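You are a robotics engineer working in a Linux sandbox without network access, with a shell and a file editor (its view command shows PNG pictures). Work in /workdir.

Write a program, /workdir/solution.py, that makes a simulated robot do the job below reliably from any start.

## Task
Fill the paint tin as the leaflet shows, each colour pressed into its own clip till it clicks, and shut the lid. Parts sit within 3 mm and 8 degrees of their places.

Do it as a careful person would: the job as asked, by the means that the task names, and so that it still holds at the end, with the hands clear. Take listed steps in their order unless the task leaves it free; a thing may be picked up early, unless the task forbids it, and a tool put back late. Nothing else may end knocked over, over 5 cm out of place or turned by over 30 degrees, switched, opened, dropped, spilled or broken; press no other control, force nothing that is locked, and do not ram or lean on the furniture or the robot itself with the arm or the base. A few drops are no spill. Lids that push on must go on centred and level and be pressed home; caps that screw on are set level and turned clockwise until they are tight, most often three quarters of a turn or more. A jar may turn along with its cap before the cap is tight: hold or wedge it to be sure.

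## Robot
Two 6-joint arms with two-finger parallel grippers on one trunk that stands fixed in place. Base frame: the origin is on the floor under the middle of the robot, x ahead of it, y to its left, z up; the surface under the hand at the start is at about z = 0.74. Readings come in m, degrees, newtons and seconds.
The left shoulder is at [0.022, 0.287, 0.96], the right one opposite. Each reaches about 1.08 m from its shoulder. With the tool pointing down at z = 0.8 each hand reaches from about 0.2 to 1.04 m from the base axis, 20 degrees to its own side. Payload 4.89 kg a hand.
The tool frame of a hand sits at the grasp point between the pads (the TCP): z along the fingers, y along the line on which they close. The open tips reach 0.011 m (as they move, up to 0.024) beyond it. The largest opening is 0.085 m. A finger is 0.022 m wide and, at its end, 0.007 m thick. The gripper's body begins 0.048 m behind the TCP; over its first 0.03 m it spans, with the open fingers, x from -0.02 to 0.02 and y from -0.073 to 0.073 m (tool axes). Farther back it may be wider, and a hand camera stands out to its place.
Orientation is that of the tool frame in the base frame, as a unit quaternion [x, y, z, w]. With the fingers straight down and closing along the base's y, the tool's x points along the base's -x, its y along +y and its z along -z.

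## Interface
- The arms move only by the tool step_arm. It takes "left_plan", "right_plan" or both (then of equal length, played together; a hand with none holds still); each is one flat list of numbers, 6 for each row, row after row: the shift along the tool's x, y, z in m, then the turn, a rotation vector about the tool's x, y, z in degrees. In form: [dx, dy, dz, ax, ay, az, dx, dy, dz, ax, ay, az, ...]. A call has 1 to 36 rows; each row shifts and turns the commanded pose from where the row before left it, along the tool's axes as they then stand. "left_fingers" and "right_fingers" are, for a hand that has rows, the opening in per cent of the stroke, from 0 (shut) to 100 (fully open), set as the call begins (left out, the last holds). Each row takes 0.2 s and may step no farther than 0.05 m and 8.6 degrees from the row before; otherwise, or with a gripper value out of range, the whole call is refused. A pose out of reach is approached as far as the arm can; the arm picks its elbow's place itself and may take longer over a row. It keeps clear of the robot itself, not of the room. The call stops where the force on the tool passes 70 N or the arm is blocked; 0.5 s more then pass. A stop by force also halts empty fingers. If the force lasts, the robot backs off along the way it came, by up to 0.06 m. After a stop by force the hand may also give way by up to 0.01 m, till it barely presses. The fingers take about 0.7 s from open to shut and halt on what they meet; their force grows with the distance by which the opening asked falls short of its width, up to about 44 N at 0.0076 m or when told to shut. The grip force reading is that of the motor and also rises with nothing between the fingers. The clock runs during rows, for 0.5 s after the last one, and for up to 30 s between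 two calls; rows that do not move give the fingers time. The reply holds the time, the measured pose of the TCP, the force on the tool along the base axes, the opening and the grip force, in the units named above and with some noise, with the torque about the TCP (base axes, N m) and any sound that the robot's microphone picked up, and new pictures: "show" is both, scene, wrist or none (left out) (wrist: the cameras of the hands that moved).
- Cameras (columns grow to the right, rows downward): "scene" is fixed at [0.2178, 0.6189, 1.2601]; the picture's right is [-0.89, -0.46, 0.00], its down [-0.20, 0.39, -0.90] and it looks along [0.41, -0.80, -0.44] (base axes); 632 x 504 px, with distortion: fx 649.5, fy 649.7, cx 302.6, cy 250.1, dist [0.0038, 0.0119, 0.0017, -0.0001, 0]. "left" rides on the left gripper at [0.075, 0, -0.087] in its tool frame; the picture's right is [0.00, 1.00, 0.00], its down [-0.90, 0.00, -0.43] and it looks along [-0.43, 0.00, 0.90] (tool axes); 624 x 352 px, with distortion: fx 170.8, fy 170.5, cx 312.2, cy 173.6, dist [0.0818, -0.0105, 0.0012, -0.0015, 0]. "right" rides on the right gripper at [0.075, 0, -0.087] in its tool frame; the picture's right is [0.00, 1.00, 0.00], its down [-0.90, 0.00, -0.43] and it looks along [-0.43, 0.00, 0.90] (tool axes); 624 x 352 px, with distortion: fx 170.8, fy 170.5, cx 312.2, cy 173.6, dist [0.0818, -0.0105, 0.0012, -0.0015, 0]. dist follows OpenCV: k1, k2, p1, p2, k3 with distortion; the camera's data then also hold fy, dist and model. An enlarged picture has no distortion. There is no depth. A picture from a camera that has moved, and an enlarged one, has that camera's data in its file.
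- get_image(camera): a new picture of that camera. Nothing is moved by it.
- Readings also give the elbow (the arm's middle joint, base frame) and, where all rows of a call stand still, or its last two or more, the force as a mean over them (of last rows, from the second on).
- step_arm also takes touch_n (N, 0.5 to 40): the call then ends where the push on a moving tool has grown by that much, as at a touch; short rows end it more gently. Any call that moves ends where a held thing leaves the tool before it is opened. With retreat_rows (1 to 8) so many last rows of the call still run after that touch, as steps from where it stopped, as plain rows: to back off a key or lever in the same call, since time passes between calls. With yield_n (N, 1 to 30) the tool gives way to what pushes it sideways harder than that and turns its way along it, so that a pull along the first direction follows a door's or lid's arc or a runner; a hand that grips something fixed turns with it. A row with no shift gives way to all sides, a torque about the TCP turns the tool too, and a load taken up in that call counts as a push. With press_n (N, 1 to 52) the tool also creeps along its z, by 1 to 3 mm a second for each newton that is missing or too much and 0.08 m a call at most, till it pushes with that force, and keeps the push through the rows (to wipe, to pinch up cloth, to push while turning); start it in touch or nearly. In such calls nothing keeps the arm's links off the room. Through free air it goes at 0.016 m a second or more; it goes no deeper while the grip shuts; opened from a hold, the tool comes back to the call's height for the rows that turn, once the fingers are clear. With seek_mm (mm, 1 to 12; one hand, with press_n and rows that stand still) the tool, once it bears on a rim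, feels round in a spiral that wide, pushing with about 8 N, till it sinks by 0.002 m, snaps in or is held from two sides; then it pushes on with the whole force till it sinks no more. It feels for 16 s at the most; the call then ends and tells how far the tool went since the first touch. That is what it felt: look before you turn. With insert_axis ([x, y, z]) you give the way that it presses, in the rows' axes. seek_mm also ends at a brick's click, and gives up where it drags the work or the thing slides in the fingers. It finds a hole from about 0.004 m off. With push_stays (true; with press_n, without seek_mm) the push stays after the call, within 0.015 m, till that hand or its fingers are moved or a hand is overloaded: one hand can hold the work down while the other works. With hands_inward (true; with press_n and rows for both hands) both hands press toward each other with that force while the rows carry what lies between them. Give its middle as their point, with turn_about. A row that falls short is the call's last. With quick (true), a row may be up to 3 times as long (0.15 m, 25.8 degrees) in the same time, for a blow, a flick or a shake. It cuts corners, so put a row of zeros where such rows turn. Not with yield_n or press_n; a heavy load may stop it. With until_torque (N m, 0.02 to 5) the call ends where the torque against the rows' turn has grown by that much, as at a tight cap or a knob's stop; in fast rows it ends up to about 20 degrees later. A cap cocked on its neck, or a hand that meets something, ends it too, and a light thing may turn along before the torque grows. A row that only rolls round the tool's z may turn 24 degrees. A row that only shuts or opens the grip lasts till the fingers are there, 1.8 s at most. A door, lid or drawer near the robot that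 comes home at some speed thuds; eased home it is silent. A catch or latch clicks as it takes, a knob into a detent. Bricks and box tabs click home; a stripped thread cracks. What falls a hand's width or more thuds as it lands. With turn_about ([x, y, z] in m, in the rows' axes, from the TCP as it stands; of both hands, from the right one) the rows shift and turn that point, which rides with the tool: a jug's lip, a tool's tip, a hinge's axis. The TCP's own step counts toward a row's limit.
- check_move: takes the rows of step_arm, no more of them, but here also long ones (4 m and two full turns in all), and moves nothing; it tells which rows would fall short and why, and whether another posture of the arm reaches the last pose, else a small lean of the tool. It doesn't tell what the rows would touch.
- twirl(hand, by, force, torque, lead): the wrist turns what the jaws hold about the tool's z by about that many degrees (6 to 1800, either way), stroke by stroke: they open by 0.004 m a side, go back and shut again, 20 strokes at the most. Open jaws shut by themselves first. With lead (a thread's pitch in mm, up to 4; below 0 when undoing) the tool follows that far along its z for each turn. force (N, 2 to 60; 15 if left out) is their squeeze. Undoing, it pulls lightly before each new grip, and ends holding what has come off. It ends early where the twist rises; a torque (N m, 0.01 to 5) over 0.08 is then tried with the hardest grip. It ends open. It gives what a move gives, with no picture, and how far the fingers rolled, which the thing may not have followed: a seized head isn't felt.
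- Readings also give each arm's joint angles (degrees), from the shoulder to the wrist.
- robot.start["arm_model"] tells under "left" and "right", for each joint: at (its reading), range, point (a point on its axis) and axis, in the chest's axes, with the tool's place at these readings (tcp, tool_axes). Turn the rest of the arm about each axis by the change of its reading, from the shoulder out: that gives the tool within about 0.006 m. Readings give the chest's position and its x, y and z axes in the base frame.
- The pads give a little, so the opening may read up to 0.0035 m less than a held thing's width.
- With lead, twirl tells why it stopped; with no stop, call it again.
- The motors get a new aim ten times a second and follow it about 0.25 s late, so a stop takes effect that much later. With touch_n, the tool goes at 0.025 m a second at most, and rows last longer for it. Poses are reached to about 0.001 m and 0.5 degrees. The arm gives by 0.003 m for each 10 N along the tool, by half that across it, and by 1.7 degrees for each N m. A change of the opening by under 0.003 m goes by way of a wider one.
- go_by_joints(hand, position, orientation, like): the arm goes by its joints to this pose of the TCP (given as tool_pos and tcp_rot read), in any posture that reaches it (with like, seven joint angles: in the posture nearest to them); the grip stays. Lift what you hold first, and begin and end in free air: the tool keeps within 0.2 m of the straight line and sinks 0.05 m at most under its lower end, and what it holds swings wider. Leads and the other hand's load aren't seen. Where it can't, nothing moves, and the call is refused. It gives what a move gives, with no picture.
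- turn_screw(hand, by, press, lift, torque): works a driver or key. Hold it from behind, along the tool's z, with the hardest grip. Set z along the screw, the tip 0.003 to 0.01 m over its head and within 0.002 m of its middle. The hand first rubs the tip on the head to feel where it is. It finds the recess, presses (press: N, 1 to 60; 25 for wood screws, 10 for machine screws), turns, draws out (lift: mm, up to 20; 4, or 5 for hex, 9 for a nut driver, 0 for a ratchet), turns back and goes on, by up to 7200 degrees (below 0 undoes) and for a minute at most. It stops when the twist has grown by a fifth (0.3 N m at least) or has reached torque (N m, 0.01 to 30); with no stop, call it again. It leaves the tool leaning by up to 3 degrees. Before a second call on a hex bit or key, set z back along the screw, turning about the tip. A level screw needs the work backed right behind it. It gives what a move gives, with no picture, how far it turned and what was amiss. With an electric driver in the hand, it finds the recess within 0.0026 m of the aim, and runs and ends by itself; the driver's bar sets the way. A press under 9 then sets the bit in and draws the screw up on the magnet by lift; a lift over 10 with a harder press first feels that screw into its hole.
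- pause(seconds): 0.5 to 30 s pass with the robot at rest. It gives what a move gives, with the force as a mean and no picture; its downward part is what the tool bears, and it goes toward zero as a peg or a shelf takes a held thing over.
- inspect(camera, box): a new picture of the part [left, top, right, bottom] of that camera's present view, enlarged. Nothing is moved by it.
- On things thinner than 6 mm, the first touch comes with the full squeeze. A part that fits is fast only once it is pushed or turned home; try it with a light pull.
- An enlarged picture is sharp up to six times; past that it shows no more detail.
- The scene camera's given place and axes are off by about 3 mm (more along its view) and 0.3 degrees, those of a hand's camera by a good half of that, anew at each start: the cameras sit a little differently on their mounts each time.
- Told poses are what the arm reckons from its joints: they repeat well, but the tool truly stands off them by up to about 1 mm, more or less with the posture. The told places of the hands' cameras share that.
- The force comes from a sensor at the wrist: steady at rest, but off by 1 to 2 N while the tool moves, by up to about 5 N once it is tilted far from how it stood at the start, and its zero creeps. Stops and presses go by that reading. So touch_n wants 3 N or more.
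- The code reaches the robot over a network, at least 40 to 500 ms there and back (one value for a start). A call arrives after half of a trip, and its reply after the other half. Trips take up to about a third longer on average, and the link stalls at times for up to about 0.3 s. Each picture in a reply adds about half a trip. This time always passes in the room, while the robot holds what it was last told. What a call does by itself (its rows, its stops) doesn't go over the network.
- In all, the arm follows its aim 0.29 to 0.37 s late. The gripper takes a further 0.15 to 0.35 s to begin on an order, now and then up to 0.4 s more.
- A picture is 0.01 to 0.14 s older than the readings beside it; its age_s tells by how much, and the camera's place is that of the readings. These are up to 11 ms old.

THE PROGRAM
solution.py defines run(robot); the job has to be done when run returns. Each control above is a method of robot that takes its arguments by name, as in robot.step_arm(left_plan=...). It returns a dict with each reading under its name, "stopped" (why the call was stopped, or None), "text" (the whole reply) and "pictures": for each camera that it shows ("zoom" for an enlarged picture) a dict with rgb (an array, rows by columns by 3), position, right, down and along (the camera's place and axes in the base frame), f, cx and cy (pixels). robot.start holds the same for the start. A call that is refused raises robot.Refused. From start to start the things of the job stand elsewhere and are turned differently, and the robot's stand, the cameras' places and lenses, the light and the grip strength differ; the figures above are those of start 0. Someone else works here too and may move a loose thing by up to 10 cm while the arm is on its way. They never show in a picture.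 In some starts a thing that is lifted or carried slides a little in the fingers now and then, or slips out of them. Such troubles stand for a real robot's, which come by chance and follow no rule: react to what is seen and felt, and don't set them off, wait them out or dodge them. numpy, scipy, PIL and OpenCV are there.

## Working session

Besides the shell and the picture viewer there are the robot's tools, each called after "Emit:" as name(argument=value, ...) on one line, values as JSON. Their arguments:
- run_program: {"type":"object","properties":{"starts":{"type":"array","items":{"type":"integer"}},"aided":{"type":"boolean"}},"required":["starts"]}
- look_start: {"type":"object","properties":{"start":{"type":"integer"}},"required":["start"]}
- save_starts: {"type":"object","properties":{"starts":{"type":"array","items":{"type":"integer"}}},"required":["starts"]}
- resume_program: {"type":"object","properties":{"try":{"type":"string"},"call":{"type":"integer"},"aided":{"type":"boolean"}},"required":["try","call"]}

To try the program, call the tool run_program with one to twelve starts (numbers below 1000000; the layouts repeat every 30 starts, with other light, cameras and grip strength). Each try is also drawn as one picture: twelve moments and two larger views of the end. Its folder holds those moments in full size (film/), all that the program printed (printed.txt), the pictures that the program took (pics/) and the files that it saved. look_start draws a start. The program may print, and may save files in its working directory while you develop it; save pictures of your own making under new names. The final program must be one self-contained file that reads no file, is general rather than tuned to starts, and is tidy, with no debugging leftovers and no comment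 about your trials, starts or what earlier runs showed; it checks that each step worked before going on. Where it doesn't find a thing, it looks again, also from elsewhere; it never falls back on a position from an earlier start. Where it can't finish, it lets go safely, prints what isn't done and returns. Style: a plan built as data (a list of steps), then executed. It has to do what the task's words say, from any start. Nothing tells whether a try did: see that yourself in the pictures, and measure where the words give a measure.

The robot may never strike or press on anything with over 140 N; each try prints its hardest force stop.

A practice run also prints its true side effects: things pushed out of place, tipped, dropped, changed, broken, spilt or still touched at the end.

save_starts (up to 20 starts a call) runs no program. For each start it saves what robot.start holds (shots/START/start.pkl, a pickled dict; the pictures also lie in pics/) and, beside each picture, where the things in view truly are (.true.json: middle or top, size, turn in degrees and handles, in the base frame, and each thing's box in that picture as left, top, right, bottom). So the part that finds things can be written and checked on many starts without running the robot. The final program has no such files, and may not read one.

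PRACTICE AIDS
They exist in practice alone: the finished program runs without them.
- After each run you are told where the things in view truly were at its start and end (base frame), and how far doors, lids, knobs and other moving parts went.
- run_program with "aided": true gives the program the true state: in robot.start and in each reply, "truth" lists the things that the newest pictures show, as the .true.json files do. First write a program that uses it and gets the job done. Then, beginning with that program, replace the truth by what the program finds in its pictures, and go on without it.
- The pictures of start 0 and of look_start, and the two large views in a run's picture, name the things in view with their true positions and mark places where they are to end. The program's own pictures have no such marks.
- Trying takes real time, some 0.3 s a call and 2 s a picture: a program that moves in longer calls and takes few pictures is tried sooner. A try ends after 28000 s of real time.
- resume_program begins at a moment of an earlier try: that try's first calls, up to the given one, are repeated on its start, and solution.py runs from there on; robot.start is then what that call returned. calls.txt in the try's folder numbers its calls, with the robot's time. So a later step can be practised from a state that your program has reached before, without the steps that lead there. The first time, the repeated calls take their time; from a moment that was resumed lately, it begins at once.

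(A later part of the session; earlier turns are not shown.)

```bash
cd /workdir; ls; wc -l src/*; cat build.sh; cat src/f_job.py
```

```text
build.sh
dev
final.py
mont.py
pics
runs
shots
show.py
solution.py
src
start0
v
  373 src/a_geometry.py
   92 src/b_fallen.py
  295 src/c_things.py
  254 src/d_hands.py
  304 src/e_bench.py
  513 src/f_job.py
 1831 total
#!/bin/bash
cd /workdir
cat src/[a-z]_*.py > final.py
if [ "$1" = final ]; then cp final.py solution.py; else cat final.py dev/log.py "$@" > solution.py; fi
python -c "import solution"


# ---------------------------------------------------------------- the job

ATTEMPTS = 14
SURVEY = [(700, -180, 0), (700, -390, -15), (700, 30, -15), (800, -180, -15),  # x, y and lean of the hand
          (780, -390, -15), (760, 30, -15), (560, -180, 0), (560, -390, 0), (560, 30, 0)]
NUDGES = [(0, 0), (0, 0), (1.1, 0), (-1.1, 0), (0, 1), (0, -1), (2, 0), (-2, 0), (1, 1), (-1, -1), (1, -1), (-1, 1)]


class Job:
    def __init__(self, robot):
        self.link = Link(robot)
        self.hands = [Hand(self.link, name) for name in ('right', 'left')]
        self.hand = self.hands[1]
        self.bench = Bench(self.hands)
        self.held = None

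    # ------------------------------------------------------------ getting about

    def travel(self, goal, opening=None):
        """Take the working hand to a pose; with a part in it, keep low where there is a way."""
        hand, tin = self.hand, self.bench.tin
        widening = 0 if opening is None or self.held else opening - hand.opening
        if widening < -3.2:
            self.go(opening=opening)
        spheres = gripper_spheres(hand.opening)
        if self.held:
            corners = self.held.part.kind.corners(inverse(self.held.hold), 0)
            spheres = np.vstack([spheres, np.c_[corners, np.zeros(8)]])
        detours = [end @ pose(z=-back) for end in (hand.aim, goal) for back in (50, 110)]
        detours += [raised(end, TABLE + z - end[2, 3]) for end in (hand.aim, goal) for z in (190, 335)]
        if tin is not None and self.held:
            ring = apply(tin, [[x, y, 0] for x in (-180, 0, 180) for y in (-10, 200)])
            detours += [pose(x - end[0, 3], y - end[1, 3]) @ end for x, y, _ in ring for end in (hand.aim, goal)]
        way = hand.route(goal, spheres, self.bench.boxes(), detours, climb_cost=4 if self.held else 0)
        self.go(*way, step=36 if self.held else 45, still=1)
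        if widening > 3.2:
            self.go(opening=opening)

    def go(self, *targets, **manner):
        stopped = self.hand.move(*targets, **manner)
        if stopped:
            raise Trouble(stopped.split(';')[0])
        if targets and abs(untwist(inverse(targets[-1]) @ self.hand.tool)).max() > 4:
            raise Trouble(f'the {self.hand.name} hand fell short of its pose')

    def park(self):
        self.travel(pose(380, self.hand.shoulder[1], TABLE + 440) @ FLIP)

    def hands_in_turn(self):
        return sorted(self.hands, key=lambda hand: hand is not self.hand)

    def use(self, hand):
        if hand is not self.hand:
            self.park()
            self.hand = hand
        for x, y in ((430, 330), (430, 200), (520, 260)):
            if not hand.calibrated:
                self.travel(pose(x, np.copysign(y, hand.shoulder[1]), TABLE + 230) @ FLIP, STROKE)
                hand.calibrate()
        if not hand.calibrated:
            raise Trouble(f'the {hand.name} camera does not show its fingers')

    # ------------------------------------------------------------ looking

    def blinds(self, without=None):
        """What may stand between the working hand's camera and a part or the tray."""
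        boxes = self.bench.room + self.bench.lid_boxes() + self.bench.part_boxes(without) + self.hand.finger_boxes()
        if self.held and self.held.part is not without:
            boxes.append(self.held.part.kind.box(self.hand.tool @ inverse(self.held.hold)))
        return boxes

    def find_tin(self):
        """Find the tin and, the first time, the leaflet that stands behind it and the wall beside the table."""
        self.use(self.held.hand if self.held else self.hands[0])
        views, found = [], False
        for x, y, lean in SURVEY:
            self.travel(pose(x, y, TABLE + 350) @ tilt(about_y=lean) @ FLIP, STROKE)
            views.append(self.hand.overview())
            found = found or self.spot_tin(views[-1])
            if found and (self.bench.room or len(views) > 2 and self.map_room(views)):
                return
        raise Trouble('the tin or the leaflet was not found')

    def spot_tin(self, view):
        for guess in spot(view, TIN.pattern, TABLE, [])[:3]:
            sighting = measure_either_way(self.hand.look(TIN.corners(guess, 15)), self.bench.tray(), guess, [], 12)
            if sighting.good:
                self.bench.tin = sighting.frame
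                return True
        return False

    def map_room(self, views):
        bench = self.bench
        x, y, _ = bench.tin[:3, 3]
        blinds = [(frame, half + 6) for frame, half in bench.fixed_boxes()]
        foot, score = locate_leaflet(views, pose(x + 260, y, TABLE), blinds)
        if score < 0.55:
            return False
        bench.room = [(foot @ LEAFLET_LEAN @ pose(*LEAFLET_HALF * [1, 0, 1]), LEAFLET_HALF)]
        outward = pose(x, y - 200, TABLE, -90)
        wall = straight_border(views, outward, blinds + bench.room)
        if wall is not None:
            bench.room.append((outward @ pose(wall + 100), np.array([100, 1000, 1000])))
        return True

    def missing(self, kinds=KINDS):
        held = self.held and self.held.part
        return [part for part in self.bench.parts.values()
                if self.bench.place_of(part) is None and part is not held and part.kind in kinds]

    def find_parts(self):
        self.use(self.hands[0])
        self.search(self.missing(), self.bench.tin[:3, 3] - [70, 0, 0], 400, looks=24)
        if self.missing():
            raise Trouble('not found: ' + ', '.join(part.name for part in self.missing()))
        self.bench.known_table = [frame[:2, 3] for frame, _ in self.bench.part_boxes()]

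    def find_again(self, part):
        """Look for a part that was moved or has fallen: closely where it was last seen, then farther around."""
        ring = [part.last_seen + 115 * pose(yaw=angle)[:3, 0] for angle in range(0, 360, 60)]
        nearby = [(self.look_closely, part, part.last_seen), (self.search, [part], part.last_seen, 130, 3)]
        efforts = [*(nearby if len(part.misses) < 3 else reversed(nearby)),
                   *((self.look_closely, part, centre) for centre in ring),
                   (self.search, [part], part.last_seen, 400, 12)]
        for effort, *arguments in efforts:
            effort(*arguments)
            if part not in self.missing():
                return
        raise Trouble(f'the {part.name} was not found again')

    def look_around(self, points, margin):
        """Pictures of some points and a margin about them, from up to four sides."""
        views, field = [], (points + grid((-margin, margin), (-margin, margin), 0).reshape(4, 1, 3)).reshape(-1, 3)
        for hand in self.hands_in_turn():
            for tool in [] if views else self.bench.close_viewpoints(hand, points):
                self.use(hand)
                with suppress(Trouble):
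                    self.travel(tool, STROKE)
                    views.append(hand.look(field))
        self.bench.align(views)
        return views

    def look_closely(self, part, centre):
        """Look about a centre for a part that may lie there any way up."""
        bench, centre = self.bench, np.r_[centre[:2], TABLE + 15]
        views = self.look_around(centre + grid((-30, 0, 30), (-30, 0, 30), 0).reshape(-1, 3), 55)
        if part.kind is BLOCK and bench.height_in_clip(part, views) < POCKET_DEPTH - 1:
            part.seated = True
        elif len(views) > 2:
            ground = bench.fixed_boxes() + bench.brush_rest
            frame, score = locate_fallen(views, part.kind, centre, 72, ground, bench.part_boxes())
            if score > part.kind.solid.least:
                part.frame = settled(part.kind, frame)
                part.seated = part.kind is not BLOCK and bench.off_seat(part, frame) < 2.6

    def search(self, wanted, centre, radius, looks):
        """Look over the table about a centre, each time from where most is left to see."""
        cells = grid(np.arange(310, 960, 16), np.arange(-600, 330, 16), TABLE + 12).reshape(-1, 3)
        cells = cells[(box_distances(self.bench.fixed_boxes(), cells) > 14)
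                      & ~hidden_from(np.array([0, centre[1], TABLE + 50]), self.bench.room, cells)]
        weights = np.exp(-(np.linalg.norm((cells - centre)[:, :2], axis=1) / radius) ** 4) + 0.002
        options = self.bench.viewpoints(cells)
        for _ in range(looks):
            if not set(wanted) & set(self.missing()):
                return
            gains = [weights[seen].sum() * (1 if hand is self.hand else 0.3) * (1.7 if tool[2, 3] < TABLE + 300 else 1)
                     for hand, tool, seen in options]
            hand, tool, seen = options.pop(int(np.argmax(gains)))
            with suppress(Trouble):
                self.use(hand)
                self.travel(tool, STROKE)
                self.take_in(hand.overview())
                weights[seen] *= 0.02

    def take_in(self, view):
        """Look closer at whatever in an overview may be a missing part."""
        bench = self.bench
        blinds = bench.fixed_boxes() + [(bench.tin, np.array([96, 60, 16]))]
        for rank, kind in enumerate(KINDS):
            for guess in spot(view, kind.pattern, TABLE + kind.level, blinds)[:16] if self.missing([kind]) else []:
                known = bench.part_boxes(kinds=KINDS[:rank + 1]) + ([] if kind is BRUSH else bench.brush_rest)
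                if self.missing([kind]) and box_distances(known, guess[:3, 3]) > 8:
                    self.identify(kind, guess)

    def identify(self, kind, guess):
        view, blinds = self.hand.look(kind.corners(guess, 35 if kind is BRUSH else 10)), self.bench.fixed_boxes()
        sighting = measure_either_way(view, kind, guess, blinds)
        if not sighting.clear:
            return
        for other in self.bench.parts.values():
            if other.frame is not None and not other.seated and apart(other.frame, sighting.frame) < 12:
                other.lose(near=other.frame)
        if kind is BLOCK:
            part = self.bench.parts[colour_name(face_colour(view, sighting.frame, blinds))]
        else:
            part = next(part for part in self.bench.parts.values() if part.kind is kind)
        if not part.seated:
            part.frame = sighting.frame
        if kind is BRUSH and not self.bench.brush_rest:
            self.bench.brush_rest = [(sighting.frame @ pose(kind.middle_x, 0, -2.4), np.array([50, 15, 7.5]))]

    def confirm(self, part, frame):
        """The exact pose of a part that the hand hovers over, if it still lies there."""
        view = self.hand.look(part.kind.corners(frame, 12))
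        sighting = measure(view, part.kind, frame, self.blinds(), 7)
        if not sighting.fair:
            raise Trouble('it is not where it was')
        if part.kind is BLOCK:
            seen = self.bench.parts[colour_name(face_colour(view, sighting.frame, self.blinds()))]
            if seen is not part and not seen.seated:
                seen.frame = sighting.frame
                raise Trouble(f'the {seen.name} block lies there')
        return sighting.frame

    def check_tin(self, seat):
        """Measure the tray anew about a seat; false if it is not there."""
        ends = np.clip([seat[0, 3] - 125, seat[0, 3] + 125], -98, 98)
        view = self.hand.look(apply(self.bench.tin, [[x, y, 10] for x in ends for y in (-62, 62)]))
        sighting = measure(view, self.bench.tray(), self.bench.tin, self.blinds(), 6, 1.5)
        if sighting.good:
            self.bench.tin = sighting.frame
        return sighting.good

    def check_hold(self):
        """Measure how the held part sits between the fingers, in which it may have slid or tipped."""
        grasp, hand = self.held, self.hand
        kind, guess = grasp.part.kind, hand.tool @ inverse(grasp.hold)
        view = hand.look(kind.corners(guess, 8))
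        fingers = hand.finger_boxes()
        sighting = measure(view, kind, guess, fingers, 5, 4)
        if kind is BLOCK or not (sighting.good or kind is BRUSH):
            slid = max((measure(view, kind, guess @ pose(z=z), fingers, 5, 4, LEVEL) for z in (0, -2, -4, 2)),
                       key=lambda other: sum(other.shares))
            if not sighting.good or abs(slid.frame[2, 3] - guess[2, 3]) > 1.3:
                sighting = slid
        if sighting.good:
            grasp.hold = inverse(sighting.frame) @ hand.tool
        return grasp.holds() and (sighting.good or kind is not BLOCK)

    def shows_in_seat(self, part):
        seat = self.bench.tin @ part.seat
        sighting = measure(self.hand.look(part.kind.corners(seat, 10)), part.kind, seat, self.blinds(without=part), 4)
        return sighting.fair and self.bench.off_seat(part, sighting.frame) < 2.6

    # ------------------------------------------------------------ handling parts

    def choose_grasp(self, part, bench):
        def doubt(grasp):
            tool = part.frame @ grasp.hold
            return grasp.cost + 40 * sum(abs(untwist(inverse(miss) @ tool)).max() < 12 for miss in part.misses)

        if tumbled(part.kind, part.frame):
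            grasps = righting_grasps(part, part.frame)
        else:
            grasps = upright_grasps(part, range(-40, 41, 10))
        best, least = None, np.inf
        hopeful = (grasp for grasp in sorted(grasps, key=doubt) if doubt(grasp) < least)
        for grasp in bench.workable(part, part.frame, hopeful):
            hand = grasp.hand
            roll = hand.posture([part.frame @ grasp.hold]).roll[0]
            effort = doubt(grasp) + abs(roll) / 30 + 12 * (hand is not self.hand) + 14 * (hand.name == 'left')
            if effort < least:
                best, least = grasp, effort
        return best

    def pick(self, grasp):
        part, hand, frame = grasp.part, grasp.hand, grasp.part.frame
        part.misses += (frame @ grasp.hold,)
        self.use(hand)
        self.travel(frame @ grasp.hold @ HOVER, grasp.open)
        part.lose(near=frame)
        if grasp.rest is None:
            frame = self.confirm(part, frame)
        tool = frame @ grasp.hold
        self.go(tool @ pose(z=-24), step=12)
        hand.move(tool, step=4, touch=6, still=1)
        if np.linalg.norm((hand.tool - tool)[:3, 3]) < 2.5:
            hand.move(opening=grasp.shut, bearing=True)
        if not grasp.holds():
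            self.let_go(grasp.open)
            raise Trouble('the fingers did not close on it')
        grasp.hold = grasp.hold @ twist(untwist(inverse(tool) @ hand.tool) * [1, 0, 1, 0, 1, 0])
        self.held = grasp
        if grasp.rest is None:
            self.check_hold()
        lifts = [raised(hand.aim, height) for height in np.linspace(8, CARRY_HEIGHT, 4)]
        free = hand.clearances(lifts, gripper_spheres(hand.opening), self.bench.boxes()).min() > 5
        self.go(lifts[-1] if free else hand.aim @ pose(z=-CARRY_HEIGHT), step=12)
        part.misses = part.misses[:-1]

    def let_go(self, opening, back=45):
        self.held = None
        self.hand.move(opening=opening, bearing=True)
        self.go(self.hand.aim @ pose(z=-back), step=12)

    def set_down(self):
        """Put the held part on a free place of the table, to take it anew from there."""
        grasp, hand = self.held, self.hand
        frame = self.bench.resting_place(grasp, hand.tool @ inverse(grasp.hold))
        self.travel(raised(frame, CARRY_HEIGHT) @ grasp.hold)
        self.go(raised(frame, 12) @ grasp.hold, step=10)
        hand.move(raised(frame, -6) @ grasp.hold, step=1.2, touch=4)
        grasp.part.lose(near=frame)
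        self.let_go(grasp.open)
        if grasp.rest is None:
            grasp.part.frame = frame

    def stage(self, grasp, opening=None):
        """Bring the hand to wait over a seat, and measure the tray from there."""
        for _ in range(3):
            self.travel(self.bench.tin @ staging(grasp.seat) @ grasp.hold, opening)
            if self.check_tin(grasp.seat):
                return
            self.find_tin()
        raise Trouble('the tray cannot be made out')

    def insert(self):
        grasp, bench = self.held, self.bench
        part, seat = grasp.part, grasp.seat
        for x, y in NUDGES:
            self.stage(grasp)
            if not self.check_hold():
                raise Trouble('it does not sit in the fingers as it was taken')
            self.go(bench.tin @ entry(seat) @ grasp.hold, step=12)
            if self.press_home(bench.tin @ pose(x, y) @ seat):
                part.seated = True
                if part.kind is BLOCK:
                    self.hand.move(raised(self.hand.aim, -1.0), bearing=True)
                self.let_go(grasp.width + 3.5, back=10)
            self.go(bench.tin @ entry(seat) @ grasp.hold, bench.tin @ staging(seat) @ grasp.hold, step=12, still=1)
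            if part.seated:
                if part.kind is not BLOCK and not self.shows_in_seat(part):
                    part.lose(near=bench.place_of(part))
                return
        raise Trouble('it does not go in')

    def press_home(self, frame):
        """Lower the held part into a seat; true once it is down, and for a block, has clicked."""
        grasp, hand, kind = self.held, self.hand, self.held.part.kind
        clicks = self.link.heard['snap']
        self.go(raised(frame, 13) @ grasp.hold, step=4)
        hand.move(raised(frame, POCKET_DEPTH + 2) @ grasp.hold, step=2, touch=4, still=1)
        hand.move(raised(frame, kind.lowest) @ grasp.hold, step=0.7, touch=4, bearing=True)
        height = (inverse(frame) @ hand.tool @ inverse(grasp.hold))[2, 3]
        if kind is not BLOCK:
            return height < POCKET_DEPTH / 2 + max(kind.lowest, 0)
        if height < POCKET_DEPTH - 1 and self.link.heard['snap'] == clicks:
            hand.move(raised(frame, -8) @ grasp.hold, step=0.7, touch=12, bearing=True)
        return self.link.heard['snap'] > clicks

    def press(self, point, force):
        """Press on a point with the finger tips; gives how far above it they came to rest."""
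        hand, tool = self.bench.pressing_pose(point, self.hands_in_turn())
        self.use(hand)
        self.travel(raised(tool, 35), PRESS_OPENING)
        hand.move(raised(tool, 6), step=4, touch=5)
        hand.move(raised(tool, -10), step=0.7, touch=force, bearing=True)
        height = hand.tool[2, 3] - tool[2, 3]
        self.go(raised(tool, 35), step=12)
        return height

    def clicks_owed(self):
        """By how many the clips that were heard to take, and not to let go, fall short of the blocks in them."""
        return max(len(self.bench.seated_blocks()) - self.link.heard['snap'] + self.link.heard['pop'], 0)

    def secure_clips(self):
        """Press home each block that stands proud of its clip."""
        bench = self.bench
        for force in (10, 16, 24):
            views = self.look_around(bench.clip_tops(), 42)
            heights = {part: bench.height_in_clip(part, views) for part in bench.seated_blocks()}
            proud = [part for part, height in heights.items()
                     if height > 0.55 and (height < np.inf or self.clicks_owed())]
            if not proud:
                self.link.heard['snap'] += self.clicks_owed()
                return
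            for part in proud:
                self.press(apply(bench.place_of(part), BLOCK_TOP), force)
        for part in proud if self.clicks_owed() else []:
            part.lose(near=bench.place_of(part))

    def fit(self, name):
        """Bring one part into its seat; after a mishap, find it anew and try again."""
        part = self.bench.parts[name]
        for _ in range(ATTEMPTS):
            if part in self.missing():
                self.find_again(part)
            try:
                if not part.seated:
                    self.advance(part)
                if self.clicks_owed():
                    self.secure_clips()
                if part.seated:
                    return
            except Trouble as trouble:
                print(f'{name}: {trouble}; trying again')
                self.recover()
        raise Trouble(f'the {name} could not be seated')

    def advance(self, part):
        """Take a loose part to its seat, or to where a hand can take it as the seat requires."""
        bench = self.bench
        grasp = self.choose_grasp(part, bench)
        if grasp is None or grasp.cost > TIGHT:
            ajar = copy(bench)
            ajar.lid_angle = LID_AJAR
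            freed = self.choose_grasp(part, ajar)
            if freed and (grasp is None or freed.cost < grasp.cost - TIGHT):
                self.swing_lid(LID_AJAR)
                grasp = freed
        if grasp is None:
            part.lose(near=part.frame)
        else:
            self.pick(grasp)
            if grasp.seat is None or bench.lid_angle < LID_OPEN:
                self.set_down()
            else:
                self.insert()
        if bench.lid_angle < LID_OPEN:
            self.swing_lid(LID_OPEN)

    def recover(self):
        """Get the hand empty and into free air."""
        for _ in range(3):
            if self.held and self.held.holds():
                with suppress(Trouble):
                    self.set_down()
        if self.held and self.held.holds():
            self.hand.move(raised(self.hand.aim, TABLE - self.hand.aim[2, 3]), step=3, touch=4)
        if self.held:
            self.held.part.lose(near=self.hand.tool)
            self.held = None
            self.hand.move(opening=self.hand.opening + 4)
        if self.hand.aim[2, 3] < TABLE + 60:
            self.hand.move(self.hand.aim @ HOVER, step=12)

    def not_in_place(self):
        """The parts that do not show in their seats from any side."""
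        bench, doubtful = self.bench, list(self.bench.parts.values())
        tools = bench.close_viewpoints(self.hand, bench.clip_tops())
        for tool in sorted(tools, key=lambda tool: apart(tool @ self.hand.camera, bench.tin)):
            if doubtful:
                self.travel(tool, STROKE)
                if self.check_tin(pose()):
                    doubtful = [part for part in doubtful if not (part.seated and self.shows_in_seat(part))]
        return doubtful

    def review(self):
        """Look the filled tray over, and seat anew whatever is loose or does not show in its place."""
        bench = self.bench
        for _ in range(4):
            with suppress(Trouble):
                self.secure_clips()
                doubtful = self.not_in_place()
                if not doubtful:
                    return
                self.find_tin()
                for part in doubtful if len(doubtful) < len(bench.parts) else []:
                    part.lose(near=bench.tin @ part.seat)
                    self.fit(part.name)
        raise Trouble('the tray does not look as the leaflet shows')

    # ------------------------------------------------------------ the lid

    def swing_lid(self, angle):
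        hand, gap, tools = self.bench.lid_way(angle, self.hands_in_turn())
        self.use(hand)
        self.travel(tools[0], gap)
        self.go(tools[1], step=5, touch=6)
        hand.move(*tools[2:-1], touch=8)
        self.go(hand.aim @ HOVER, step=6)
        self.bench.lid_angle = angle

    def shut_lid(self):
        """Lead the lid down, and feel with a light press near its front that it is shut."""
        for _ in range(3):
            with suppress(Trouble):
                self.swing_lid(0)
                if abs(self.press(apply(self.bench.tin, [0, -40, SHUT_HEIGHT]), 5)) < 2.2:
                    return
            self.recover()
            self.bench.lid_angle = LID_OPEN
            with suppress(Trouble):
                self.find_tin()
        raise Trouble('the lid does not shut')

    def withdraw(self):
        with suppress(Trouble):
            self.recover()
            self.park()


PLAN = [
    ('find the tin', Job.find_tin, ()),
    ('find the parts', Job.find_parts, ()),
    *((f'press the {colour} block into its clip', Job.fit, (colour,)) for colour in COLOURS),
    *((f'put the {name} in its place', Job.fit, (name,)) for name in ('dipper', 'pad', 'brush')),
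    ('look the tray over', Job.review, ()),
    ('shut the lid', Job.shut_lid, ()),
]


def run(robot):
    job = Job(robot)
    for index, (_, action, arguments) in enumerate(PLAN):
        try:
            action(job, *arguments)
        except Trouble as trouble:
            print(f'Stopped: {trouble}. Not done: ' + '; '.join(step[0] for step in PLAN[index:]) + '.')
            break
    job.withdraw()
```

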